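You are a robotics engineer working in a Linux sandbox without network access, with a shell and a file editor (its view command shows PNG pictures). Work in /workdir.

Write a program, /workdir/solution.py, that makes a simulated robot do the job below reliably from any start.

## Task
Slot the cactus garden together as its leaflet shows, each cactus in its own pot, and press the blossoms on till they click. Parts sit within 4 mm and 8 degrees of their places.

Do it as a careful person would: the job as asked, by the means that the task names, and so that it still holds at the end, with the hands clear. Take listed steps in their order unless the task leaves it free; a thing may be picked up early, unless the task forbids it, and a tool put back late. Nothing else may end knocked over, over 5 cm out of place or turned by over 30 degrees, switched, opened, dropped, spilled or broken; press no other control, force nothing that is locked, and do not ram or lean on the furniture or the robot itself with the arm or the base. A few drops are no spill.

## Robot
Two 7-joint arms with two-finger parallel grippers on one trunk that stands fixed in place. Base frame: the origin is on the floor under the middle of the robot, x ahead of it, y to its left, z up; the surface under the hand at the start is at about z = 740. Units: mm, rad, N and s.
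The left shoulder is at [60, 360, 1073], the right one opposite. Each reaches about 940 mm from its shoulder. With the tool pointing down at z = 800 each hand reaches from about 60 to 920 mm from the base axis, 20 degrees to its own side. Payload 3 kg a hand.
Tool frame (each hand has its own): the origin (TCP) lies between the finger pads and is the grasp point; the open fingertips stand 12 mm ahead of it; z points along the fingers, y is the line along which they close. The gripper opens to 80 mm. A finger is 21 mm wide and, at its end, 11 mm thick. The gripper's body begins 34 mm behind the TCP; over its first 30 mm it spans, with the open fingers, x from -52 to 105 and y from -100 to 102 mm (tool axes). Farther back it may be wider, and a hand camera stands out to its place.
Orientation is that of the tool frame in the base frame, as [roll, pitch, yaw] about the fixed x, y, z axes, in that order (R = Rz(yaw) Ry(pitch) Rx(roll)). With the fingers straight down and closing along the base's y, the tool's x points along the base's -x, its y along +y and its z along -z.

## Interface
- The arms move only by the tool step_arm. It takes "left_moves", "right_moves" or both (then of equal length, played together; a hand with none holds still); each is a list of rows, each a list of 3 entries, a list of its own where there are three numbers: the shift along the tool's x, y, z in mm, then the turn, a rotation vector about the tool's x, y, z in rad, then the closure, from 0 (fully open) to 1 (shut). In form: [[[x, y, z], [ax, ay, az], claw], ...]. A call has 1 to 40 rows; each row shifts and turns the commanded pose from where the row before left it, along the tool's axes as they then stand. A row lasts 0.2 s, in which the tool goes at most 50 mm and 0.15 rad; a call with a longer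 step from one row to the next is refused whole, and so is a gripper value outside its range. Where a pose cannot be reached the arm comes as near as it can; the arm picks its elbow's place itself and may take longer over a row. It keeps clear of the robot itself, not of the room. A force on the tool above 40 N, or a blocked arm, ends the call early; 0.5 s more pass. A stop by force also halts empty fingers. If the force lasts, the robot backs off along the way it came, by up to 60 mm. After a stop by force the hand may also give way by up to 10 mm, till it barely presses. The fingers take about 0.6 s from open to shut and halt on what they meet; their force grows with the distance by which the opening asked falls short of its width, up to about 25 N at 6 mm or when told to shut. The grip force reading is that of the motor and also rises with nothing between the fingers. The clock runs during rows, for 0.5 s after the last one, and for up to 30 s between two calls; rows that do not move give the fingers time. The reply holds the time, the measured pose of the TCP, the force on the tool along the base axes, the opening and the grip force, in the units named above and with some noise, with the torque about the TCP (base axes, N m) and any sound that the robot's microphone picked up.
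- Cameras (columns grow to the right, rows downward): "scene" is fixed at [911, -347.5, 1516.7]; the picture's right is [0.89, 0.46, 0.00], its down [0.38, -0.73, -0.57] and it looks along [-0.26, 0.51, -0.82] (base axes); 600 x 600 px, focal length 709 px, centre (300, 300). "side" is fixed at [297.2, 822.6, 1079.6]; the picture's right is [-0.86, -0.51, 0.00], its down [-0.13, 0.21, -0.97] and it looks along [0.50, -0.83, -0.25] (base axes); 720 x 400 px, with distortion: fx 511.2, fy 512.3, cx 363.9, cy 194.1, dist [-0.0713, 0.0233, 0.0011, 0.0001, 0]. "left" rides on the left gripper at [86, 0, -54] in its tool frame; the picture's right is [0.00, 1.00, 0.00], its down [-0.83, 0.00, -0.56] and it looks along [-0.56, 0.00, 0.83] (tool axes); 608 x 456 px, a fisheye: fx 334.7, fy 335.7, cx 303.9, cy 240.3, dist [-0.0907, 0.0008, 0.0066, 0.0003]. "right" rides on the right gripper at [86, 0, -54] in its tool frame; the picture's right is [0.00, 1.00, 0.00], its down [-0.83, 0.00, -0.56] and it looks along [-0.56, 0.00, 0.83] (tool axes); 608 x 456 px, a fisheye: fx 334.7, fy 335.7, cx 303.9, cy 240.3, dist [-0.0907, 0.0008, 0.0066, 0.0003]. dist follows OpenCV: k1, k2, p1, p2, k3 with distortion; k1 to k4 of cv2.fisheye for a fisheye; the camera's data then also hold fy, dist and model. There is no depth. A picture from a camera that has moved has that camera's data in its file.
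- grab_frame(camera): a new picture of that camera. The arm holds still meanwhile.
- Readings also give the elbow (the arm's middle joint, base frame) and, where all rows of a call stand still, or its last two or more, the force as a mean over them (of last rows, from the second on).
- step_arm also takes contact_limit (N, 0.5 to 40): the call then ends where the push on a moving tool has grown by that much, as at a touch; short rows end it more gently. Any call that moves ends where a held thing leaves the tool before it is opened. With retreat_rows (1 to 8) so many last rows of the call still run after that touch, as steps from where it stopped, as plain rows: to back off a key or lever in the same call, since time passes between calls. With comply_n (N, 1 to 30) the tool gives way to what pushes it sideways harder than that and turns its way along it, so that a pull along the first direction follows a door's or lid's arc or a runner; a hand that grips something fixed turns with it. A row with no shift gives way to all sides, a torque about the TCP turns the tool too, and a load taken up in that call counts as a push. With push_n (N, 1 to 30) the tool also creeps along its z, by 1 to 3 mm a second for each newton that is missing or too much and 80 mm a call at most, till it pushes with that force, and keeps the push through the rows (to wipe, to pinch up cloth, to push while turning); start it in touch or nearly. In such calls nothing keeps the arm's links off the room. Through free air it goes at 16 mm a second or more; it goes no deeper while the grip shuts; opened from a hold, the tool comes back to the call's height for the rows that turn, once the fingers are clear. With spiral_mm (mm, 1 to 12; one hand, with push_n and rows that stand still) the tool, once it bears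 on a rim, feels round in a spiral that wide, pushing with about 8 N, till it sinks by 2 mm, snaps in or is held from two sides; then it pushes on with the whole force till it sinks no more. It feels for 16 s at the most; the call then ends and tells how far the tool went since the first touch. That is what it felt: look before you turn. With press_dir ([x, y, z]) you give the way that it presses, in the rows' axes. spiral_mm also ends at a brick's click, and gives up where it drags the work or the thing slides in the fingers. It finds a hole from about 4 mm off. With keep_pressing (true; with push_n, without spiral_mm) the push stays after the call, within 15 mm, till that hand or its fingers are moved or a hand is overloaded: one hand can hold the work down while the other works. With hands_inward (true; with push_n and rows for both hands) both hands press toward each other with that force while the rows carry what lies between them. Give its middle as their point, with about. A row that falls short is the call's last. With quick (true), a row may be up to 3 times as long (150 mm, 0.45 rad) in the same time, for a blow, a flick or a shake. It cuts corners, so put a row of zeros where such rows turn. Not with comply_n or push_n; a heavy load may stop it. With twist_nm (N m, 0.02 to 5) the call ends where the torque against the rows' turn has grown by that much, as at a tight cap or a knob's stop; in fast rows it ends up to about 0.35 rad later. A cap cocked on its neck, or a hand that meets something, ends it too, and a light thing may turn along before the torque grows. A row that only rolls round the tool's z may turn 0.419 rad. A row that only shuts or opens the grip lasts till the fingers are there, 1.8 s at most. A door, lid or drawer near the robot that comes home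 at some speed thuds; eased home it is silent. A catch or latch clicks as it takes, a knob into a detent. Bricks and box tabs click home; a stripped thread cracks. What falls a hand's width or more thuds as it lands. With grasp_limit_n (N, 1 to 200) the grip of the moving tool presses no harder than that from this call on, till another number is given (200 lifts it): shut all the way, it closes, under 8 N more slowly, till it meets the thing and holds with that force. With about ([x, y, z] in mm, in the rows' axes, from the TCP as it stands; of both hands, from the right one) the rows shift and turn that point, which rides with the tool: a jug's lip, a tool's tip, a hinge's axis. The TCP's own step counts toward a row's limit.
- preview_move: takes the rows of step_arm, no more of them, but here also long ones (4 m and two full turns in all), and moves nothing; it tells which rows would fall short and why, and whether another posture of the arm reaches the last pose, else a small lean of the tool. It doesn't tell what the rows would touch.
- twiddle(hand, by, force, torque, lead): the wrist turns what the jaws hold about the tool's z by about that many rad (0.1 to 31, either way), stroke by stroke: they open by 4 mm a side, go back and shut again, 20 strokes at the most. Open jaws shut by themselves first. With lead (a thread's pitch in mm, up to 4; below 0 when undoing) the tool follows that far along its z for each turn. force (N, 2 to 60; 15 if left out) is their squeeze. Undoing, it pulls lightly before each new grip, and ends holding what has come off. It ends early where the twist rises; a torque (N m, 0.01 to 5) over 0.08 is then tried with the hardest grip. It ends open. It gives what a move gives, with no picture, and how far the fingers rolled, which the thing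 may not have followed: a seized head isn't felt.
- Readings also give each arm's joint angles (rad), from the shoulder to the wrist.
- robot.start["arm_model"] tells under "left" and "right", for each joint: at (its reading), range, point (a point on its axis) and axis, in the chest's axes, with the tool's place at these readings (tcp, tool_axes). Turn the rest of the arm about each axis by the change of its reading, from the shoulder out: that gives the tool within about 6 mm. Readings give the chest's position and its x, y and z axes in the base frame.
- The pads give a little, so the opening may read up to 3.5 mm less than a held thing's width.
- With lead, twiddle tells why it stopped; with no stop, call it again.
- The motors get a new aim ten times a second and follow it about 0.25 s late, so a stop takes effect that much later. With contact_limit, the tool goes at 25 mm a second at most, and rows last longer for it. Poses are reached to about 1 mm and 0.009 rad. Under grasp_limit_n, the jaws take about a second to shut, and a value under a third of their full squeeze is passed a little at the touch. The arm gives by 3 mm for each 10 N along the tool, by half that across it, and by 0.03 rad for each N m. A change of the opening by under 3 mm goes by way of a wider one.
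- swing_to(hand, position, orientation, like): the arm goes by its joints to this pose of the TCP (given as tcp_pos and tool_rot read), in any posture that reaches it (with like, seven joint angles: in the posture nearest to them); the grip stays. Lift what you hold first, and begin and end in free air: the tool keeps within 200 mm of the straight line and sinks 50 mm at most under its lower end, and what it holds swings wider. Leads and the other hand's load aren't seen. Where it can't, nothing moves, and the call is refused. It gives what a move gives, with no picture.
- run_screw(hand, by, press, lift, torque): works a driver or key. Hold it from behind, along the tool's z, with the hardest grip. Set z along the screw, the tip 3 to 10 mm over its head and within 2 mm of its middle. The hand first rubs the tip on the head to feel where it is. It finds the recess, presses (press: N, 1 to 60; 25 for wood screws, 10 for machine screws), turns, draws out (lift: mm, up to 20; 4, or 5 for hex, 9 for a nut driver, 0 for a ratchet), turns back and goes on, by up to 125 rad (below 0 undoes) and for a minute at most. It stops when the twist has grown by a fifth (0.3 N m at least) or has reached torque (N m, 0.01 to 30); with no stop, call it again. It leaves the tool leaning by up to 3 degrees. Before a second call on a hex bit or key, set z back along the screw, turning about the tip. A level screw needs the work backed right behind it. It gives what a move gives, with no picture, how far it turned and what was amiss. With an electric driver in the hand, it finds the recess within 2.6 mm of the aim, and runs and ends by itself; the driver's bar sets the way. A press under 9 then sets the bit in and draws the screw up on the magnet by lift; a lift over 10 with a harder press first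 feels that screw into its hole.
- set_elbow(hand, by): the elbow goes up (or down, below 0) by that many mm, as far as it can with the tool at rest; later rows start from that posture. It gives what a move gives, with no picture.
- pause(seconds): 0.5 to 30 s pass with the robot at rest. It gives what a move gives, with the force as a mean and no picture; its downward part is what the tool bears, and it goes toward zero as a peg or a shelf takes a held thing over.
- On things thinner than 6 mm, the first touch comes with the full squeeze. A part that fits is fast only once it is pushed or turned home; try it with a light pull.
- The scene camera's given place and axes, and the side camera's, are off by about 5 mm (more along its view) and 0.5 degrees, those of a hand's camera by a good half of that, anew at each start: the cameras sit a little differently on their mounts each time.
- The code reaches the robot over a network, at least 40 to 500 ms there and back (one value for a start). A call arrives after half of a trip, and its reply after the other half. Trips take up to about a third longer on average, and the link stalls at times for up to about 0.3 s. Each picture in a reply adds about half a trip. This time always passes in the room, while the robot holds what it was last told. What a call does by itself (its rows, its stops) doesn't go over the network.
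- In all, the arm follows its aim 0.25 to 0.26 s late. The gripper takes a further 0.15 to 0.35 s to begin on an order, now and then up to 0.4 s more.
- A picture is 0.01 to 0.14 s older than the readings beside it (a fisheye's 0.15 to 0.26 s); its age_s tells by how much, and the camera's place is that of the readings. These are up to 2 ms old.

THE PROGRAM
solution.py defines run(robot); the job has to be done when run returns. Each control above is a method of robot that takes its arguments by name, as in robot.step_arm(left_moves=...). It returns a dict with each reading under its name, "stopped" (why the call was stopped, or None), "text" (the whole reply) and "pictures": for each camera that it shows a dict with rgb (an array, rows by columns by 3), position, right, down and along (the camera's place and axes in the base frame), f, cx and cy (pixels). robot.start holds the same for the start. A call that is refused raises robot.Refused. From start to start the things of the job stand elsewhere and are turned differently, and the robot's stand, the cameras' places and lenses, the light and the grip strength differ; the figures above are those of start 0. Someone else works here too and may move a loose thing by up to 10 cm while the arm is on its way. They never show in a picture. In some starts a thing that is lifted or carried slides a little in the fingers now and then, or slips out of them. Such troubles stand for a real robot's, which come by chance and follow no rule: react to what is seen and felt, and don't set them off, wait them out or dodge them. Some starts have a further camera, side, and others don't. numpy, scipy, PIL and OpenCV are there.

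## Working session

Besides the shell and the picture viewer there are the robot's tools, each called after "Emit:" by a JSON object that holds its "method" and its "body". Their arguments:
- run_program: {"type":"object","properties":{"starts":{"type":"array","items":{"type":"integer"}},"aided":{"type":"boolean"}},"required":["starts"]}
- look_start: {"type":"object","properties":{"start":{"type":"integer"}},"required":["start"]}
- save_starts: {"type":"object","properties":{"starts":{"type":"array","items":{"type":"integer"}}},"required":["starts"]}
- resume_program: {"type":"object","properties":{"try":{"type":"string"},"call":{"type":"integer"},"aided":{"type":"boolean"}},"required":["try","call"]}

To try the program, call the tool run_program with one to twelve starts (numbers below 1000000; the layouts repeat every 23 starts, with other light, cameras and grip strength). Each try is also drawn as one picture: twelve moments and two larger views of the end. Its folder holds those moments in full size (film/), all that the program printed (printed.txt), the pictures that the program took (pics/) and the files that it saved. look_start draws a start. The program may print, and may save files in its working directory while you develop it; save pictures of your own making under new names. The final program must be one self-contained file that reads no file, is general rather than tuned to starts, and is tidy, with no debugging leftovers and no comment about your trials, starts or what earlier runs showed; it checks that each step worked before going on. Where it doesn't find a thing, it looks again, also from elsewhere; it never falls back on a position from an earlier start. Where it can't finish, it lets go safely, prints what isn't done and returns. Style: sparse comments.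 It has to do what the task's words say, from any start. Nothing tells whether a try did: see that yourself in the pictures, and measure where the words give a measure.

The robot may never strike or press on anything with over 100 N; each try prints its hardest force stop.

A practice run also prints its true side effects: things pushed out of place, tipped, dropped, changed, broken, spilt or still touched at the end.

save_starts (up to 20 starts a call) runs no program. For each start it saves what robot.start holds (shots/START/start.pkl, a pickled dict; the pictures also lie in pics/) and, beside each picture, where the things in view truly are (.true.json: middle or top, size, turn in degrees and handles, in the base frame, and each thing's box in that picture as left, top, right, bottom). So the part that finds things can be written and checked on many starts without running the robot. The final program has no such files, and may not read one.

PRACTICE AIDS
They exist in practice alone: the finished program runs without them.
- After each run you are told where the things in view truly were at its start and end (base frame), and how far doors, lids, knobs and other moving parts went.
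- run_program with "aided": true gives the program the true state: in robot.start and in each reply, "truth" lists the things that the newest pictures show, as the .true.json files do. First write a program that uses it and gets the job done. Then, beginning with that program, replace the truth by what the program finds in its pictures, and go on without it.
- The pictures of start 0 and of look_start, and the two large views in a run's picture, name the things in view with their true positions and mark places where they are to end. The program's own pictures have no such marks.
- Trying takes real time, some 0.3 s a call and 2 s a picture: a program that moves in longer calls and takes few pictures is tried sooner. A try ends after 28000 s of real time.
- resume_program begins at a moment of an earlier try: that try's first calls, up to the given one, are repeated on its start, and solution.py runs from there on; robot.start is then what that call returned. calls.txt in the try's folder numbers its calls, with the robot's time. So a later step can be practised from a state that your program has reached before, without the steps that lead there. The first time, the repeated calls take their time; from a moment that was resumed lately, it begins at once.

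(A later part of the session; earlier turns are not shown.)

Emit:
{"method": "run_program", "body": {"starts": [2,17,18,20,9,13], "aided": true}}

```text
start 2: the program ran to its end; ended at 1314 s after 686 calls; force stops 0; side effects: none; picture: runs/029_start2/film.png
truly, at the start (base frame, mm): garden base middle [705.0, 2.0, 748.0], turned -90.0 degrees; picket fence middle [601.0, -32.0, 780.0], turned -88.0 degrees; yellow sign middle [608.0, 225.0, 768.0], turned -97.0 degrees; blue pot middle [810.0, -146.0, 756.0], turned -94.0 degrees; broad round cactus half middle [658.0, 219.0, 789.0], turned -97.0 degrees; pegged round cactus half middle [776.0, -210.0, 793.0], turned 1.0 degrees; orange pot middle [808.0, 69.0, 756.0], turned -73.0 degrees; broad tall cactus half middle [787.0, 205.0, 801.0], turned -97.0 degrees; pegged tall cactus half middle [777.0, -292.0, 806.0], turned 1.0 degrees; cream pot middle [803.0, -19.0, 756.0], turned 92.0 degrees; broad paddle cactus half middle [722.0, 212.0, 793.0], turned -97.0 degrees; pegged paddle cactus half middle [777.0, -252.0, 796.0], turned 1.0 degrees; pink blossom middle [701.0, -213.0, 769.0], turned 1.0 degrees; pink blossom middle [702.0, -293.0, 769.0], turned 1.0 degrees; pink blossom middle [665.0, -254.0, 769.0], turned 1.0 degrees; slotted block middle [698.0, 215.0, 751.0], turned -97.0 degrees
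truly, at the end (base frame, mm): garden base middle [705.0, 2.0, 748.0], turned -90.0 degrees; picket fence middle [749.0, 3.0, 780.0], turned 90.0 degrees; yellow sign middle [607.0, 225.0, 768.0], turned -97.0 degrees; blue pot middle [704.0, 90.0, 766.0], turned 90.0 degrees; broad round cactus half middle [704.0, 89.0, 801.0], turned 90.0 degrees; pegged round cactus half middle [704.0, 90.0, 805.0], turned -180.0 degrees; orange pot middle [705.0, 2.0, 766.0], turned 90.0 degrees; broad tall cactus half middle [705.0, 2.0, 813.0], turned 90.0 degrees; pegged tall cactus half middle [705.0, 2.0, 818.0], turned 1.0 degrees; cream pot middle [705.0, -87.0, 766.0], turned -90.0 degrees; broad paddle cactus half middle [705.0, -87.0, 805.0], turned -90.0 degrees; pegged paddle cactus half middle [704.0, -87.0, 808.0], turned 0.0 degrees; pink blossom middle [704.0, 90.0, 853.0], turned 121.0 degrees; pink blossom middle [705.0, 2.0, 879.0], turned -120.0 degrees; pink blossom middle [704.0, -87.0, 859.0], turned -64.0 degrees; steel roller middle [655.0, -460.0, 761.0], turned -90.0 degrees
Trying again: the fence won't go in
Trying again: no way to the place of the sign
Trying again: no way to the place of the sign
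Trying again: no way to the place of the sign
Trying again: no way to the place of the sign
Trying again: no way to the place of the sign
Trying again: no way to the place of the sign
Trying again: no way to the place of the sign
Trying again: no way to the place of the sign
Trying again: no way to the place of the sign
Trying again: no way to the place of the sign
Can't go on: no way to the place of the sign
Not done: sign
calls 686 rss 474 cpu 351

start 17: the program ran to its end; ended at 993 s after 572 calls; force stops 0; side effects: none; picture: runs/029_start17/film.png
truly, at the start (base frame, mm): garden base middle [705.0, 85.0, 748.0], turned -90.0 degrees; picket fence middle [607.0, 47.0, 780.0], turned -91.0 degrees; yellow sign middle [618.0, 283.0, 768.0], turned -86.0 degrees; blue pot middle [811.0, 15.0, 756.0], turned -93.0 degrees; broad round cactus half middle [668.0, 286.0, 789.0], turned -86.0 degrees; pegged round cactus half middle [729.0, -128.0, 793.0], turned -4.0 degrees; orange pot middle [809.0, 181.0, 756.0], turned -93.0 degrees; broad tall cactus half middle [798.0, 296.0, 801.0], turned -86.0 degrees; pegged tall cactus half middle [723.0, -210.0, 806.0], turned -4.0 degrees; cream pot middle [806.0, -64.0, 756.0], turned -82.0 degrees; broad paddle cactus half middle [733.0, 291.0, 793.0], turned -86.0 degrees; pegged paddle cactus half middle [726.0, -170.0, 796.0], turned -4.0 degrees; pink blossom middle [654.0, -125.0, 769.0], turned -4.0 degrees; pink blossom middle [648.0, -205.0, 769.0], turned -4.0 degrees; pink blossom middle [614.0, -162.0, 769.0], turned -4.0 degrees; slotted block middle [708.0, 289.0, 751.0], turned -86.0 degrees
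truly, at the end (base frame, mm): garden base middle [705.0, 84.0, 748.0], turned -90.0 degrees; picket fence middle [749.0, 85.0, 780.0], turned -90.0 degrees; yellow sign middle [661.0, 84.0, 762.0], turned -90.0 degrees; blue pot middle [705.0, 173.0, 766.0], turned -90.0 degrees; broad round cactus half middle [705.0, 173.0, 801.0], turned -90.0 degrees; pegged round cactus half middle [705.0, 173.0, 805.0], turned 180.0 degrees; orange pot middle [705.0, 84.0, 766.0], turned -90.0 degrees; broad tall cactus half middle [705.0, 83.0, 813.0], turned -90.0 degrees; pegged tall cactus half middle [705.0, 84.0, 818.0], turned -180.0 degrees; cream pot middle [705.0, -4.0, 766.0], turned -90.0 degrees; broad paddle cactus half middle [704.0, -4.0, 805.0], turned -90.0 degrees; pegged paddle cactus half middle [704.0, -5.0, 808.0], turned -180.0 degrees; pink blossom middle [705.0, 173.0, 853.0], turned 1.0 degrees; pink blossom middle [705.0, 83.0, 879.0], turned 118.0 degrees; pink blossom middle [704.0, -5.0, 859.0], turned -2.0 degrees; steel roller middle [655.0, -360.0, 761.0], turned -90.0 degrees
The cactus garden is complete.
calls 572 rss 473 cpu 218

start 18: the program ran to its end; ended at 1154 s after 565 calls; force stops 0; side effects: none; picture: runs/029_start18/film.png
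truly, at the start (base frame, mm): garden base middle [716.0, -4.0, 748.0], turned -91.0 degrees; picket fence middle [601.0, -12.0, 780.0], turned -85.0 degrees; yellow sign middle [583.0, 199.0, 768.0], turned -88.0 degrees; blue pot middle [812.0, -103.0, 756.0], turned -90.0 degrees; broad round cactus half middle [632.0, 201.0, 789.0], turned -88.0 degrees; pegged round cactus half middle [714.0, -208.0, 793.0], turned 6.0 degrees; orange pot middle [812.0, 73.0, 756.0], turned -90.0 degrees; broad tall cactus half middle [762.0, 206.0, 801.0], turned -88.0 degrees; pegged tall cactus half middle [723.0, -289.0, 806.0], turned 6.0 degrees; cream pot middle [812.0, -15.0, 756.0], turned -90.0 degrees; broad paddle cactus half middle [697.0, 203.0, 793.0], turned -88.0 degrees; pegged paddle cactus half middle [719.0, -250.0, 796.0], turned 6.0 degrees; pink blossom middle [640.0, -218.0, 769.0], turned 6.0 degrees; pink blossom middle [649.0, -298.0, 769.0], turned 6.0 degrees; pink blossom middle [607.0, -262.0, 769.0], turned 6.0 degrees; slotted block middle [669.0, -255.0, 753.0], turned -84.0 degrees
truly, at the end (base frame, mm): garden base middle [716.0, -5.0, 748.0], turned -91.0 degrees; picket fence middle [760.0, -6.0, 780.0], turned -91.0 degrees; yellow sign middle [672.0, -4.0, 762.0], turned -92.0 degrees; blue pot middle [717.0, 84.0, 766.0], turned 89.0 degrees; broad round cactus half middle [717.0, 84.0, 801.0], turned -91.0 degrees; pegged round cactus half middle [717.0, 84.0, 805.0], turned -1.0 degrees; orange pot middle [716.0, -4.0, 766.0], turned -90.0 degrees; broad tall cactus half middle [716.0, -4.0, 813.0], turned -90.0 degrees; pegged tall cactus half middle [716.0, -4.0, 818.0], turned 180.0 degrees; cream pot middle [714.0,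 -93.0, 766.0], turned -91.0 degrees; broad paddle cactus half middle [714.0, -93.0, 805.0], turned -91.0 degrees; pegged paddle cactus half middle [714.0, -93.0, 808.0], turned 179.0 degrees; pink blossom middle [717.0, 84.0, 853.0], turned -126.0 degrees; pink blossom middle [716.0, -4.0, 879.0], turned 2.0 degrees; pink blossom middle [714.0, -93.0, 859.0], turned 180.0 degrees; steel roller middle [655.0, -460.0, 761.0], turned -90.0 degrees
The cactus garden is complete.
calls 565 rss 411 cpu 199

start 20: the program ran to its end; ended at 1509 s after 652 calls; force stops 0; side effects: none; picture: runs/029_start20/film.png
truly, at the start (base frame, mm): garden base middle [707.0, 11.0, 748.0], turned -90.0 degrees; picket fence middle [600.0, -2.0, 780.0], turned -92.0 degrees; yellow sign middle [617.0, 211.0, 768.0], turned -84.0 degrees; blue pot middle [809.0, -124.0, 756.0], turned -88.0 degrees; broad round cactus half middle [666.0, 216.0, 789.0], turned -84.0 degrees; pegged round cactus half middle [705.0, -199.0, 793.0], turned 0.0 degrees; orange pot middle [882.0, 237.0, 756.0], turned 175.0 degrees; broad tall cactus half middle [795.0, 228.0, 801.0], turned -84.0 degrees; pegged tall cactus half middle [706.0, -281.0, 806.0], turned 0.0 degrees; cream pot middle [808.0, -46.0, 756.0], turned -97.0 degrees; broad paddle cactus half middle [731.0, 222.0, 793.0], turned -84.0 degrees; pegged paddle cactus half middle [706.0, -241.0, 796.0], turned 0.0 degrees; pink blossom middle [630.0, -202.0, 769.0], turned 0.0 degrees; pink blossom middle [631.0, -282.0, 769.0], turned 0.0 degrees; pink blossom middle [594.0, -242.0, 769.0], turned 0.0 degrees; slotted block middle [656.0, -241.0, 753.0], turned -90.0 degrees
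truly, at the end (base frame, mm): garden base middle [707.0, 11.0, 748.0], turned -90.0 degrees; picket fence middle [751.0, 11.0, 780.0], turned -90.0 degrees; yellow sign middle [663.0, 11.0, 762.0], turned -91.0 degrees; blue pot middle [707.0, 100.0, 766.0], turned -90.0 degrees; broad round cactus half middle [707.0, 99.0, 801.0], turned -90.0 degrees; pegged round cactus half middle [707.0, 100.0, 805.0], turned 0.0 degrees; orange pot middle [707.0, 11.0, 766.0], turned -89.0 degrees; broad tall cactus half middle [707.0, 11.0, 813.0], turned -89.0 degrees; pegged tall cactus half middle [707.0, 11.0, 818.0], turned 1.0 degrees; cream pot middle [707.0, -77.0, 766.0], turned 90.0 degrees; broad paddle cactus half middle [707.0, -76.0, 805.0], turned -90.0 degrees; pegged paddle cactus half middle [707.0, -77.0, 808.0], turned -180.0 degrees; pink blossom middle [707.0, 100.0, 853.0], turned 174.0 degrees; pink blossom middle [707.0, 11.0, 879.0], turned -65.0 degrees; pink blossom middle [707.0, -76.0, 859.0], turned 1.0 degrees; steel roller middle [655.0, -460.0, 761.0], turned -90.0 degrees
Trying again: the fingers missed the top of the orange pot
Trying again: the fingers missed the top of the orange pot
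The cactus garden is complete.
calls 652 rss 465 cpu 306

start 9: the program ran to its end; ended at 1092 s after 576 calls; force stops 0; side effects: none; picture: runs/029_start9/film.png
truly, at the start (base frame, mm): garden base middle [703.0, -31.0, 748.0], turned -89.0 degrees; picket fence middle [590.0, 30.0, 780.0], turned -88.0 degrees; yellow sign middle [606.0, 221.0, 768.0], turned -92.0 degrees; blue pot middle [805.0, -110.0, 756.0], turned -87.0 degrees; broad round cactus half middle [656.0, 219.0, 789.0], turned -92.0 degrees; pegged round cactus half middle [774.0, -199.0, 793.0], turned 1.0 degrees; orange pot middle [801.0, 58.0, 756.0], turned -98.0 degrees; broad tall cactus half middle [786.0, 214.0, 801.0], turned -92.0 degrees; pegged tall cactus half middle [776.0, -281.0, 806.0], turned 1.0 degrees; cream pot middle [797.0, -29.0, 756.0], turned -91.0 degrees; broad paddle cactus half middle [721.0, 216.0, 793.0], turned -92.0 degrees; pegged paddle cactus half middle [775.0, -241.0, 796.0], turned 1.0 degrees; pink blossom middle [699.0, -202.0, 769.0], turned 1.0 degrees; pink blossom middle [701.0, -282.0, 769.0], turned 1.0 degrees; pink blossom middle [663.0, -243.0, 769.0], turned 1.0 degrees; fence block middle [590.0, 30.0, 748.0], turned -88.0 degrees
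truly, at the end (base frame, mm): garden base middle [702.0, -32.0, 748.0], turned -89.0 degrees; picket fence middle [746.0, -32.0, 780.0], turned -89.0 degrees; yellow sign middle [658.0, -33.0, 762.0], turned 91.0 degrees; blue pot middle [701.0, 55.0, 766.0], turned 91.0 degrees; broad round cactus half middle [701.0, 55.0, 801.0], turned -89.0 degrees; pegged round cactus half middle [700.0, 55.0, 805.0], turned -179.0 degrees; orange pot middle [703.0, -33.0, 766.0], turned -89.0 degrees; broad tall cactus half middle [703.0, -33.0, 813.0], turned -89.0 degrees; pegged tall cactus half middle [703.0, -33.0, 818.0], turned 0.0 degrees; cream pot middle [703.0, -120.0, 766.0], turned -89.0 degrees; broad paddle cactus half middle [704.0, -119.0, 805.0], turned -89.0 degrees; pegged paddle cactus half middle [704.0, -120.0, 808.0], turned -179.0 degrees; pink blossom middle [704.0, -120.0, 859.0], turned 1.0 degrees; pink blossom middle [700.0, 55.0, 853.0], turned 2.0 degrees; pink blossom middle [703.0, -33.0, 879.0], turned -58.0 degrees; steel roller middle [655.0, -460.0, 761.0], turned -90.0 degrees
The cactus garden is complete.
calls 576 rss 406 cpu 176

start 13: the program ran to its end; ended at 1161 s after 538 calls; force stops 0; side effects: none; picture: runs/029_start13/film.png
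truly, at the start (base frame, mm): garden base middle [703.0, 35.0, 748.0], turned -88.0 degrees; picket fence middle [597.0, 62.0, 780.0], turned -95.0 degrees; yellow sign middle [602.0, 259.0, 768.0], turned -95.0 degrees; blue pot middle [806.0, -101.0, 756.0], turned -89.0 degrees; broad round cactus half middle [651.0, 254.0, 789.0], turned -95.0 degrees; pegged round cactus half middle [724.0, -160.0, 793.0], turned -11.0 degrees; orange pot middle [805.0, 134.0, 756.0], turned -86.0 degrees; broad tall cactus half middle [781.0, 242.0, 801.0], turned -95.0 degrees; pegged tall cactus half middle [708.0, -240.0, 806.0], turned -11.0 degrees; cream pot middle [806.0, 4.0, 756.0], turned -78.0 degrees; broad paddle cactus half middle [716.0, 248.0, 793.0], turned -95.0 degrees; pegged paddle cactus half middle [716.0, -201.0, 796.0], turned -11.0 degrees; pink blossom middle [650.0, -148.0, 769.0], turned -11.0 degrees; pink blossom middle [635.0, -226.0, 769.0], turned -11.0 degrees; pink blossom middle [606.0, -180.0, 769.0], turned -11.0 degrees; black roller middle [665.0, -344.0, 761.0], turned -90.0 degrees
truly, at the end (base frame, mm): garden base middle [703.0, 35.0, 748.0], turned -88.0 degrees; picket fence middle [747.0, 37.0, 780.0], turned -88.0 degrees; yellow sign middle [659.0, 33.0, 762.0], turned -88.0 degrees; blue pot middle [701.0, 124.0, 766.0], turned -88.0 degrees; broad round cactus half middle [701.0, 124.0, 801.0], turned 92.0 degrees; pegged round cactus half middle [702.0, 124.0, 805.0], turned -178.0 degrees; orange pot middle [704.0, 34.0, 766.0], turned -88.0 degrees; broad tall cactus half middle [704.0, 35.0, 813.0], turned 92.0 degrees; pegged tall cactus half middle [704.0, 34.0, 818.0], turned 2.0 degrees; cream pot middle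 [706.0, -52.0, 766.0], turned -88.0 degrees; broad paddle cactus half middle [706.0, -52.0, 805.0], turned -88.0 degrees; pegged paddle cactus half middle [705.0, -52.0, 808.0], turned -178.0 degrees; pink blossom middle [702.0, 124.0, 853.0], turned 66.0 degrees; pink blossom middle [704.0, 34.0, 879.0], turned 3.0 degrees; pink blossom middle [705.0, -52.0, 859.0], turned 2.0 degrees; steel roller middle [655.0, -410.0, 761.0], turned -90.0 degrees
The cactus garden is complete.
calls 538 rss 483 cpu 197
```

```bash
cd /workdir && ls runs | tail -20 && wc -l src/*.py && cat tools/tl.sh && cat exp/dbg.py && cat exp/e6.py
```

```text
025_start1
025_start10
025_start16
025_start2
025_start22
025_start5
026_start0
027_start0
028_start11
028_start3
028_start4
028_start6
028_start8
028_start9
029_start13
029_start17
029_start18
029_start2
029_start20
029_start9
    72 src/a_math.py
   235 src/b_shapes.py
   374 src/c_vision.py
   262 src/d_arm.py
   217 src/e_cell.py
   105 src/f_survey.py
   368 src/g_jobs.py
   528 src/h_work.py
  2161 total
#!/bin/bash
# tl.sh run pattern lines: log from the first match on
echo "=== $1"; grep -v -E '^(leaflet|base \[|  File|    |Traceback|$)' /workdir/runs/$1/log.txt | sed -n "/$2/,\$p" | cut -c1-${W:-170} | awk '!seen[$0]++' | head -${3:-40}
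import pickle, time, os, traceback
np.set_printoptions(precision=2, suppress=True, linewidth=200)
DEG = np.r_[1, 1, 1, 57.3, 57.3, 57.3]
CALLS = [0]
def log(*a):
    with open('log.txt', 'a') as f: print(file=f, *[round(float(x), 2) if isinstance(x, (float, np.floating)) else np.array(x, float) if isinstance(x, tuple) else x for x in a])
TRUE = {'base': 'garden base', 'fence': 'picket fence', 'sign': 'yellow sign'}
def true_name(n):
    if n.startswith(('broad', 'pegged')) and 'rack' not in n: return n + ' cactus half'
    if n.startswith('blossom'): return 'pink blossom'
    return TRUE.get(n, n)
def compare(cell, truth, names=None):
    if not truth: return
    out = []
    for t in cell.scene:
        c = [x for x in truth if x['name'] == true_name(t.name)]
        if not c or names and t.name not in names: continue
        h = t.shape.boxes[:, 1, 2].max()
        p = act(t.pose, np.array([0, 0, h / 2]))
        if leaning(t.pose) > 5:
            x = min(c, key=lambda x: np.linalg.norm(p - x['centre']))
            out.append('%s %s lean %.0f true %s at %s' % (t.name, np.round(p - x['centre'], 1), leaning(t.pose), x['tilt'], x['centre'])); continue
        x = min(c, key=lambda x: np.linalg.norm(p - x['centre']))
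        m = 60 if 'blossom' in t.name else 180
        out.append('%s %s %.1f%s' % (t.name, np.round(p - x['centre'], 1), (heading(t.pose) - x['yaw'] - 90 + m / 2) % m - m / 2, ' tilt %d' % x['tilt'] if x['tilt'] else ''))
    log('; '.join(out))
_shapes = {}
def shape_for(n):
    n = 'leaflet' if 'leaflet' in n else 'blossom' if 'blossom' in n else n
    if n not in _shapes:
        _shapes[n] = (board_shape() if n == 'base' else neighbour_shape() if n == 'other kit' else leaflet_shape() if n == 'leaflet' else block_shape(36, 230, 16) if n == 'fence block'
            else block_shape(210, 80, 22) if n == 'broad rack' else block_shape(170, 116, 22) if n == 'pegged rack'
            else plate_shape(n, 'white', 10) if n == 'fence' else plate_shape(n, 'yellow', 10) if n == 'sign' else blossom_shape() if n == 'blossom'
            else pot_shape(n.split()[0]) if n.endswith('pot') else plate_shape(n, n.split()[1], 24))
    return _shapes[n]
def link_state(l): return (l.pose, l.mean, l.sigma)
def link_from(s):
    l = Link(s[1], s[2]); l.pose = s[0]; return l
def state_of(cell):
    key = {id(t): n for n, t in cell.things.items()}
    key.update({id(a): a.side for a in cell.arms})
    return dict(things={n: (link_state(t.link), key.get(id(t.carrier))) for n, t in cell.things.items()},
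                flags={n: (t.origin, t.aim, t.missing, t.strayed, t.clicked) for n, t in cell.things.items()},
                arms=[dict(link=link_state(a.link), slip=link_state(a.slip), mount=link_state(a.mount), opening=a.opening, held=key.get(id(a.held)),
                           reply={k: v for k, v in a.reply.items() if k != 'pictures'}) for a in cell.arms],
                table=cell.table, wall=cell.wall, call=CALLS[0])
def restore(cell, s):
    cell.things = {n: Thing('leaflet' if 'leaflet' in n else n, shape_for(n)) for n in s['things']}
    by = dict(cell.things, left=cell.arms[0], right=cell.arms[1])
    for n, (l, c) in s['things'].items():
        cell.things[n].link, cell.things[n].carrier = link_from(l), by.get(c)
    for n, fl in s.get('flags', {}).items():
        t = cell.things[n]; t.origin, t.aim, t.missing, t.strayed, t.clicked = fl
    for a, d in zip(cell.arms, s['arms']):
        a.link, a.slip, a.mount, a.opening, a.held, a.reply = link_from(d['link']), link_from(d['slip']), link_from(d['mount']), d['opening'], by.get(d['held']), d['reply']
    cell.table, cell.wall = s['table'], s['wall']
def mark(cell, name, plan=None):
    s = state_of(cell); s['name'] = name
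    if plan: s['plan'] = dict(arm=plan.arm.side, grasp=plan.grasp, width=plan.width, seat=plan.seat, ending=plan.ending, stop=plan.job.depth == 0)
    pickle.dump(s, open('mark_%04d.pkl' % CALLS[0], 'wb'))
    log('#%d %s t=%.0f cpu=%.0f' % (CALLS[0], name, max(a.reply['t'] for a in cell.arms), time.process_time()))
def keep(cell, pictures):
    s = state_of(cell)
    s['pics'] = [dict(data={k: v for k, v in p.data.items()}, hand=link_state(p.chain[0]), now=any(p.chain[0] is a.link for a in cell.arms), arm=int(p.chain[1] is cell.arms[1].mount), hands=p.hands) for p in pictures]
    pickle.dump(s, open('fit_%04d.pkl' % CALLS[0], 'wb'))
class Counted:
    def __init__(s, robot, start=None):
        s.robot, s.Refused, s.start, s.last, s.truth = robot, robot.Refused, start or robot.start, None, robot.start.get('truth')
        s.seen = {}
        pickle.dump(s.start, open('start.pkl', 'wb'))
    def __getattr__(s, name):
        def call(**k):
            CALLS[0] += 1
            s.last = r = getattr(s.robot, name)(**k)
            s.truth = r.get('truth') or s.truth
            for t in r.get('truth') or []:
                key = t['name']
                if key == 'pink blossom':
                    known = s.seen.setdefault(key, [])
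                    if not any(np.linalg.norm(np.array(o['centre']) - t['centre']) < 3 for o in known):
                        known.append(t)
                        with open('moves.txt', 'a') as f: f.write('%d %s %s yaw %s tilt %s\n' % (CALLS[0], key, t['centre'], t['yaw'], t['tilt']))
                    continue
                old = s.seen.get(key)
                if old is None or np.linalg.norm(np.array(old['centre']) - t['centre']) > 3 or abs(old['tilt'] - t['tilt']) > 5:
                    s.seen[key] = t
                    with open('moves.txt', 'a') as f: f.write('%d %s %s yaw %s tilt %s%s\n' % (CALLS[0], key, t['centre'], t['yaw'], t['tilt'], '' if old else ' FIRST'))
            for a in getattr(s, 'cell', None).arms if s.__dict__.get('cell') else ():
                c = [t for t in r.get('truth') or [] if a.held and t['name'] == true_name(a.held.name)]
                if c and a.side + '_tcp_pos' in r:
                    T = shift(*r[a.side + '_tcp_pos']); T[:3, :3] = Rotation.from_euler('xyz', r[a.side + '_tool_rot']).as_matrix()
                    p = min((act(inv(T), np.array(t['centre'])) for t in c), key=np.linalg.norm)
                    old = s.seen.get('hand' + a.side)
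                    if old and old[0] is a.slip and np.linalg.norm(p - old[1]) > 3: log('  TRUE SLIDE', CALLS[0], a.held.name, p - old[1], r[a.side + '_gripper_width'])
                    if not old or old[0] is not a.slip or np.linalg.norm(p - old[1]) > 3: s.seen['hand' + a.side] = (a.slip, p)
            with open('replies.txt', 'a') as f:
                rows = k.get('left_moves') or k.get('right_moves') or []
                f.write('%d %s %s n=%d %s\n   %s\n' % (CALLS[0], name, 'L' if 'left_moves' in k else 'R' if 'right_moves' in k else '', len(rows), {a: b for a, b in k.items() if 'moves' not in a}, r['text'].replace('\n', ' | ')))
            return r
        return call
def resumed(robot, folder, call, cls=None):
    start = pickle.load(open('/workdir/runs/%s/start.pkl' % folder, 'rb'))
    cell = (cls or Builder)(Counted(robot, start))
    f = '/workdir/runs/%s/mark_%04d.pkl' % (folder, call)
    s = pickle.load(open(f if os.path.exists(f) else f.replace('mark_', 'fit_'), 'rb'))
    restore(cell, s); CALLS[0] = call
    return cell, s
def plan_from(cell, job, s):
    p = s['plan']
    return Plan(0, job, cell.arms[p['arm'] == 'right'], p['grasp'], p['width'], p['seat'], p['ending'])
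def describe(p, c):
    if p is None: return 'NONE'
    job = p.job
    T = job.host.pose @ p.seat @ p.ending @ p.grasp; sp = c.space(job.part)
    r0 = min(sp.hand_room(raised(job.part.pose @ p.grasp, h), p.width + SPARE) for h in (0, 12, 25, 45)); r1 = min(sp.hand_room(raised(T, h), release_opening(p)) for h in (0, 12, 25, 45))
    return '%s w%d t%d y%d e%d/%d r%d,%d s%d,%d c%.0f' % (p.arm.side[0], p.width, np.degrees(np.arccos(-T[2, 2])), heading(T @ DOWN), gap(p.ending, np.eye(4))[1], p.ending[2, 3], r0, r1, p.arm.slack(job.part.pose @ p.grasp), p.arm.slack(T), p.cost) + (' SLIDE %s' % (inv(job.host.pose) @ job.part.pose - job.seat)[:2, 3].round().astype(int).__neg__() if not p.width else ' @%s/%d' % (job.seat[:2, 3].astype(int), heading(job.seat)) if job.depth == 0 else '')
def sound(arm):
    return ' '.join(l for l in arm.reply['text'].split('\n') if not l.startswith(('left', 'right', 'chest', 't:', 'stopped', 'truth')))[:200]
def DEBUG_APART(arm, target):
    import gc
    cell = [o for o in gc.get_objects() if isinstance(o, Cell)][0]
    a, b, o = arm.angles, arm.joints.posture(target), cell.other(arm).spheres()
    return np.array([apart(arm.joints.spheres(a + f * (b - a)), o) for f in np.linspace(0, 1, 6)]).round(), np.degrees(b).round()
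_run, _Builder = run, Builder
def run(robot):
    import resource
    global Builder
    robot = Counted(robot)
    class Builder(_Builder):
        def survey(self):
            robot.cell = self
            keep(self, super().survey())
            compare(self, robot.start.get('truth'))
            mark(self, 'surveyed')
        def place(self, plan):
            arm, part = plan.arm, plan.job.part
            kind = [k for k in TODO if k in part.name]
            if kind:
                TODO.remove(kind[0])
                f = RNG.uniform(0.25, 0.9); goal = self.aim(plan, plan.entry + 25)
                T = arm.pose.copy() if f < 0.5 else goal.copy()
                T[:3, 3] = (1 - f) * arm.pose[:3, 3] + f * goal[:3, 3] + RNG.normal(size=3) * 10
                T[2, 3] = max(arm.pose[2, 3], goal[2, 3]) + RNG.uniform(0, 25)
                while self.space().room(raised(T @ inv(arm.pose) @ part.pose, -10), part.shape.boxes) < 12 or self.space().hand_room(T, 80) < 15: T = raised(T, 10)
                ok = self.travel(arm, T)
                log('INJECT', part.name, ok, T[:3, 3])
                arm.opening = min(80, arm.width + 10)
                robot.step_arm(**arm.rows([arm.pose] * 5))
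                arm.grip(0)
            super().place(plan)
    RNG = np.random.default_rng(int(abs(robot.start['left_tcp_pos'][0] * robot.start['right_tcp_pos'][1]) * 10) + SEED)
    TODO = list(DROPS(RNG))
    try:
        _run(robot)
    except Exception as e:
        log(traceback.format_exc()); print('FAILED', repr(e)[:200])
    print('calls', CALLS[0], 'rss', resource.getrusage(0).ru_maxrss // 1000, 'cpu', round(time.process_time()))
SEED = 0
def DROPS(rng): return []
```

```bash
cd /workdir && cat src/a_math.py src/b_shapes.py
```

```text
"""Assembles the cactus garden: one hand carries each part, the other hand's camera watches."""
import collections
import contextlib
import copy
import functools
import itertools

import cv2
import numpy as np
from scipy.spatial.transform import Rotation

# ---------------------------------------------------------------- poses (4 x 4, mm)


def shift(x=0.0, y=0.0, z=0.0):
    T = np.eye(4)
    T[:3, 3] = x, y, z
    return T


def twist(d):
    T = shift(*d[:3])
    T[:3, :3] = Rotation.from_rotvec(d[3:]).as_matrix()
    return T


def turn(axis, degrees):
    return twist(np.radians(degrees) * np.eye(6)[3 + "xyz".index(axis)])


def inv(T):
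    U = np.eye(4)
    U[:3, :3] = T[:3, :3].T
    U[:3, 3] = -T[:3, 3] @ T[:3, :3]
    return U


def between(A, B):
    """Shift and rotation vector that lead from A to B, in A's axes."""
    D = inv(A) @ B
    return np.r_[D[:3, 3], Rotation.from_matrix(D[:3, :3]).as_rotvec()]


def gap(A, B):
    d = between(A, B)
    return np.linalg.norm(d[:3]), np.degrees(np.linalg.norm(d[3:]))


def act(T, points):
    return points @ T[:3, :3].T + T[:3, 3]


def unit(v):
    return v / (np.linalg.norm(v, axis=-1, keepdims=True) + 1e-12)


def heading(T):
    return np.degrees(np.arctan2(T[1, 0] - T[0, 1], T[0, 0] + T[1, 1]))


def leaning(T):
    return np.degrees(np.arccos(np.clip(T[2, 2], -1, 1)))


def lattice(*axes):
    return np.array(list(itertools.product(*axes)), float)


def spaced(a, b, step):
    return np.linspace(a, b, int(np.ceil(abs(b - a) / step)) + 1)


# ---------------------------------------------------------------- what the things look like

# log(R/G), log(B/G), least and greatest brightness against the table's
COLOURS = {
    "board": (0.33, -0.37, 0.25, 1.1), "pine": (0.15, -0.25, 0.45, 1.5),
    "soil": (0.24, -0.18, 0.2, 0.75), "white": (0.02, -0.02, 0.7, 2.8),
    "pink": (0.66, 0.16, 0.3, 1.4),
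    "orange": (0.48, -0.29, 0.2, 1.1), "cream": (0.06, -0.09, 0.4, 2.0),
    "blue": (-0.28, 0.31, 0.2, 1.2), "round": (-0.25, -0.74, 0.25, 1.3),
    "paddle": (-0.66, -0.13, 0.2, 1.2), "tall": (-0.61, -0.42, 0.15, 1.0),
    "yellow": (0.13, -0.60, 0.3, 1.8), "tan": (0.20, -0.35, 0.35, 1.8),
    "cut": (0.27, -0.22, 0.1, 0.75), "hole": None, "any": None,
}
COLOUR = {name: i for i, name in enumerate(COLOURS)}
X, Y, Z = np.eye(3)
PLY = 5.0

# half outlines (across, up) of the flat parts, from the middle of the foot
OUTLINES = {
    "broad tall": [
        (0, 0), (18, 0), (20, 3), (20, 24), (14, 30), (14, 55), (30, 55), (35.3, 57.2),
        (37.5, 62.5), (37.5, 89.5), (35.3, 94.8), (30, 97), (24.7, 94.8), (22.5, 89.5), (22.5, 71),
        (14, 71), (14, 101), (12.1, 108), (7.5, 113), (2.9, 115), (2.9, 59), (0, 59)],
    "broad paddle": [
        (0, 0), (18, 0), (20, 3), (20, 24), (14, 31), (19, 39), (22, 49), (23, 60), (22, 72),
        (29, 75), (35, 82), (38, 91), (36, 96), (31, 97.5), (23, 95), (15.5, 87), (10, 93),
        (2.9, 96), (2.9, 49), (0, 49)],
    "broad round": [
        (0, 0), (18, 0), (20, 3), (20, 24), (13.5, 31.5), (22.5, 37), (30.3, 45), (34, 53), (35, 60),
        (34, 67), (30.3, 75), (22.5, 83), (13.4, 87.7), (2.9, 90), (2.9, 45.5), (0, 45.5)],
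    "pegged tall": [
        (0, 58.5), (2.9, 58.5), (2.9, 2), (4.5, 0), (12, 0), (14, 3), (14, 24), (13.7, 70), (27, 70),
        (31.6, 71.9), (33.5, 76.5), (33.5, 95.5), (31.6, 100), (27, 102), (22.4, 100), (20.5, 95.5),
        (20.5, 83), (13.7, 83), (13.7, 101), (12, 108), (7.5, 113), (2.75, 115), (2.75, 122),
        (1.5, 124), (0, 124)],
    "pegged paddle": [
        (0, 49), (2.9, 49), (2.9, 2), (4.5, 0), (12, 0), (14, 3), (14, 24), (12, 30.5), (17, 39),
        (20, 49), (20.5, 59), (27, 60), (33, 65), (36, 72), (33.5, 76.5), (28, 77.5), (19, 74.5),
        (15, 85), (9, 92), (2.75, 95), (2.75, 102), (1.5, 104), (0, 104)],
    "pegged round": [
        (0, 46), (2.9, 46), (2.9, 2), (4.5, 0), (12, 0), (14, 3), (14, 24), (12, 31), (20, 36.5),
        (26.8, 44.5), (30, 52), (31, 59.5), (30, 67), (26.8, 74.5), (20, 82.5), (12, 87.2),
        (2.75, 89.4), (2.75, 96), (1.5, 98), (0, 98)],
    "sign": [
        (0, 0), (18, 0), (20, 2), (20, 10), (31, 10), (33, 12), (33, 29), (31, 31), (0, 31)],
    "fence": [(0, 0), (98, 0), (100, 2), (100, 10), (123, 10)] + [
        p for c in range(115, -1, -23)
        for p in ((c + 8, 58), (c, 68), (c - 8, 58), (c - 8, 36), (c - 15, 36)) if p[0] >= 0],
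}


class Shape:
    """Edges, coloured surface samples and solid boxes of a rigid thing, in its own frame.

    falls: the ways it may lie after a fall; guise: the turn about z after which its colours look the same."""

    def __init__(self, boxes, step=2.5, colour=None, falls=(), guise=0):
        self.boxes, self.step, self.mask = np.array(boxes, float), step, None
        self.colour, self.falls, self.guise = colour, falls, guise
        self.height, self.size = self.boxes[:, 1, 2].max(), np.ptp(self.boxes, axis=(0, 1))
        self.edges = np.zeros((0, 15))  # point, tangent, normals and colours left and right, rounded
        self.skin = np.zeros((0, 8))    # point, normal, colour, weight
        grids = [lattice(*[spaced(a, b, 2 * step) for a, b in zip(*box)]) for box in self.boxes]
        self.hull = np.vstack([g[(g[:, None] == box).any((1, 2))] for g, box in zip(grids, self.boxes)])

    def line(self, a, b, left, right, colours, rounded=False):
        n = max(1, round(np.linalg.norm(b - a) / self.step))
        points = a + (np.arange(n)[:, None] + 0.5) / n * (b - a)
        rest = np.r_[unit(b - a), unit(left), unit(right), [COLOUR[c] for c in colours], rounded]
        self.edges = np.vstack([self.edges, np.c_[points, np.tile(rest, (n, 1))]])

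    def rim(self, corners, normal, face, side, flat=False):
        """A closed border with the face on its left."""
        for a, b in zip(corners, np.roll(corners, -1, 0)):
            if np.linalg.norm(b - a) > 0.9:
                colour = face((a + b) / 2) if callable(face) else face
                self.line(a, b, normal, normal if flat else np.cross(b - a, normal), (colour, side))

    def paint(self, points, normal, colour, weight=1.0):
        rest = np.r_[normal, COLOUR[colour], weight / len(points)]
        self.skin = np.vstack([self.skin, np.c_[points, np.tile(rest, (len(points), 1))]])

    def covers(self, points):
        cells = np.rint((points[..., 1:] + (130, 10)) * 4).astype(int)
        return self.mask[cells[..., 1].clip(0, 559), cells[..., 0].clip(0, 1039)]


def rectangle(dx, dy, z, x=0.0, y=0.0):
    return np.array([(1, -1, 0), (1, 1, 0), (-1, 1, 0), (-1, -1, 0)]) * (dx / 2, dy / 2, 0) + (x, y, z)


def border(corners, step):
    return np.vstack([np.linspace(a, b, int(np.linalg.norm(b - a) / step) + 1, endpoint=False)
                      for a, b in zip(corners, np.roll(corners, -1, 0))])


def plate_shape(name, colour, tab):
    half = np.array(OUTLINES[name], float)
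    outline = np.vstack([half, half[::-1] * (-1, 1)])
    width, height = half.max(0)
    s = Shape([[(-PLY / 2, -width, 0), (PLY / 2, width, height)]], 4.0 if width > 60 else 2.0, colour,
              [np.eye(4), turn("y", 90), turn("x", 90)])
    image = np.zeros((560, 1040), np.uint8)
    cv2.fillPoly(image, [np.rint((outline + (130, 10)) * 4).astype(np.int32)], 1)
    depth = (cv2.distanceTransform(image, cv2.DIST_L2, 3)
             - cv2.distanceTransform(1 - image, cv2.DIST_L2, 3)) / 4
    s.mask = depth
    s.hull = s.hull[s.covers(s.hull) > -1]
    pitch = max(4.0, np.sqrt(width * height) / 8)
    grid = lattice([0], np.arange(-width - 8, width + 9, pitch), np.arange(tab + 3, height + 9, pitch))
    inside = s.covers(grid)
    for sign in (1, -1):
        corners = np.c_[np.full(len(outline), sign * PLY / 2), outline * (sign, 1)]
        s.rim(corners, sign * X, lambda p: colour if p[2] > tab else "tan", "cut")
        foot = half[np.abs(half[:, 1] - tab) < 0.1, 0].min() - 1
        start = 4.0 if name.startswith("pegged") else 0.0
        for a, b in ((-foot, -start), (start, foot)):
            s.line(np.array([sign * PLY / 2, sign * a, tab]), np.array([sign * PLY / 2, sign * b, tab]),
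                   sign * X, sign * X, (colour, "tan"))
        s.paint(grid[inside > 1.5] + sign * X * PLY / 2, sign * X, colour)
        s.paint(grid[(inside < -4) & (inside > -10)] + sign * X * PLY / 2, sign * X, colour, -0.6)
    s.hull = np.vstack([s.hull, s.edges[::2, :3]])
    return s


POT = (45.0, 53.0, 32.0)
POT_FOOT = (37.8, 48.1)


def octagon(dx, dy, z, corner=1.3):
    corners = rectangle(dx, dy, z)
    return np.array([c + corner * unit(corners[(i + k) % 4] - c) for i, c in enumerate(corners) for k in (-1, 1)])


def pot_shape(colour):
    dx, dy, h = POT
    s = Shape([[(-dx / 2, -dy / 2, h - 5), (dx / 2, dy / 2, h)],
               [(-POT_FOOT[0] / 2, -POT_FOOT[1] / 2, 0), (POT_FOOT[0] / 2, POT_FOOT[1] / 2, h)]],
              2.5, colour, [np.eye(4), turn("y", 96), turn("x", 95), turn("x", 180)], 90)
    top, band, foot = octagon(46.1, 54, 32.65), octagon(43.3, 51.7, 26), octagon(*POT_FOOT, 0)
    sides = unit(np.cross(np.roll(top, -1, 0) - top, Z))
    walls = unit(sides - Z / 12)
    for i, j in zip(range(-1, 7), range(8)):
        s.line(foot[j], band[j], walls[i], walls[j], (colour, colour), True)
        if i % 2:
            s.line(top[i], top[j], Z, sides[i], (colour, colour), True)
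            s.line(foot[j], foot[i], -Z, walls[i], ("any", colour), True)
            wall = [top[i] + f * (top[j] - top[i]) - sides[i] * (0.5 + d / 10) - d * Z
                    for f in (0.13, 0.38, 0.62, 0.87) for d in (4, 13, 22)]
            s.paint(np.array(wall), sides[i], colour, 0.7)
    s.rim(octagon(42.5, 50.5, 32.4, 0.6), Z, "soil", colour, flat=True)
    s.paint(lattice([-16, -9, 9, 16], [-20, -10, 10, 20], [h]), Z, "soil")
    s.paint(border(rectangle(dx + 14, dy + 14, h), 12), Z, "soil", -0.7)
    s.paint(lattice([-15, 0, 15], [-20, -7, 7, 20], [0]), -Z, colour)
    return s


BOARD = (110.0, 270.0, 16.0)
POCKETS = {"blue": 88.0, "orange": 0.0, "cream": -88.0}
SLOT_OFFSET, BEVEL = 44.0, 0.6


def block_shape(dx, dy, h, colour="pine"):
    s = Shape([[(-dx / 2, -dy / 2, 0), (dx / 2, dy / 2, h)]], 4.0)
    s.rim(rectangle(dx, dy, h - BEVEL), Z, colour, colour)
    s.paint(border(rectangle(dx - 12, dy - 12, h), 22), Z, colour)
    s.paint(border(rectangle(dx + 26, dy + 26, h), 28), Z, colour, -0.8)
    return s


def board_shape():
    s, h = block_shape(*BOARD, "board"), BOARD[2] - BEVEL
    holes = [rectangle(40.7, 50.4, h, 0, y) for y in POCKETS.values()]
    for hole in holes + [rectangle(5.8, 201, h, SLOT_OFFSET), rectangle(5.8, 41, h, -SLOT_OFFSET)]:
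        s.rim(hole[::-1], Z, "board", "hole")
    return s


def blossom_shape():
    s = Shape([[(-9, -9, 0), (9, 9, 14)], [(-11, -12.5, 6), (11, 12.5, 13)]],
              1.5, "pink", [np.eye(4), turn("y", 90), turn("x", 180)], 30)
    a = np.radians(np.arange(0, 360, 10))
    ring = np.c_[np.sin(-a), np.cos(a), 0 * a]
    petals = ring * (10.3 + 2.4 * np.abs(np.cos(3 * a)))[:, None]
    s.rim(petals + 13 * Z, Z, "pink", "pink")
    for p, q in zip(ring[::2] * 4, np.roll(ring[::2] * 4, -1, 0)):
        s.line(p + 14 * Z, q + 14 * Z, Z, Z, ("yellow", "pink"))
    tips = petals[np.cos(6 * a) > 0]
    tiers, below = [0.58 * tips, 0.92 * tips + 5 * Z, tips + 13 * Z], np.tile(-Z, (len(tips), 1))
    for low, high in zip(tiers, tiers[1:]):
        walls = unit(np.cross(np.roll(low, -1, 0) - low, high - low))
        for i in range(len(tips)):
            s.line(low[i], high[i], walls[i - 1], walls[i], ("pink", "pink"), True)
            s.line(low[i], low[i - 1], below[i - 1], walls[i - 1], ("pink", "pink"), True)
            s.paint(0.45 * (low + high)[i:i + 1], walls[i], "pink", 0.05)
        below = walls
    s.paint(ring[::4] * 7.5 + 13 * Z, Z, "pink")
    s.paint(ring[::9] * 2 + 14 * Z, Z, "yellow", 0.3)
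    s.paint(ring[::4] * 21 + 13 * Z, Z, "pink", -0.6)
    s.hull = s.edges[::2, :3]
    return s


def leaflet_shape():
    """The sheet lies in z = 0 and rises along x from its lower edge; its stand is a wedge."""
    s = Shape([[(0, -210, -4), (306, 210, 0)]], 6.0)
    sides = lattice(spaced(0, 300, 12), (-210, 210), spaced(-270, 0, 12))
    s.hull = np.vstack([s.hull, sides[(sides[:, 2] > -1.75 * sides[:, 0]) & (sides[:, 2] > 0.58 * sides[:, 0] - 240)]])
    return s


def neighbour_shape():
    """Room to be left for the other kit, before its own leaflet."""
    return Shape([[(-270, -320, 0), (0, 320, 14)], [(-260, -295, 0), (-135, 295, 48)],
                  [(-250, -150, 0), (0, 130, 190)]], 7.0)


BODY = np.array([[(-32, -103, -105), (32, 103, -33)], [(-40, -40, -270), (40, 40, -105)],
                 [(-53, -19, -85), (-30, 19, -45)], [(70, -22, -84), (110, 22, -48)],
                 [(30, -12, -98), (78, 12, -49)]], float)
BULGE, CORES = 54.0, np.array([[(0, -51, -87), (0, 51, -87)], [(0, 0, -270), (0, 0, -87)]], float)
FINGER = np.array([[(-10.5, 0, back), (10.5, thick, front)]
                   for thick, back, front in ((13, 5, 12), (16, -2, 5), (20, -12, -2), (27, -34, -12))])


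def hand_boxes(opening):
    finger = FINGER + Y * min(opening, 80) / 2
    return np.vstack([finger, np.sort(finger * (1, -1, 1), 1), BODY])


@functools.cache
def hand_shape(opening):
    return Shape(np.vstack([hand_boxes(opening), [[(-48, -100, -270), (48, 100, -55)]]]), 3.0)
```

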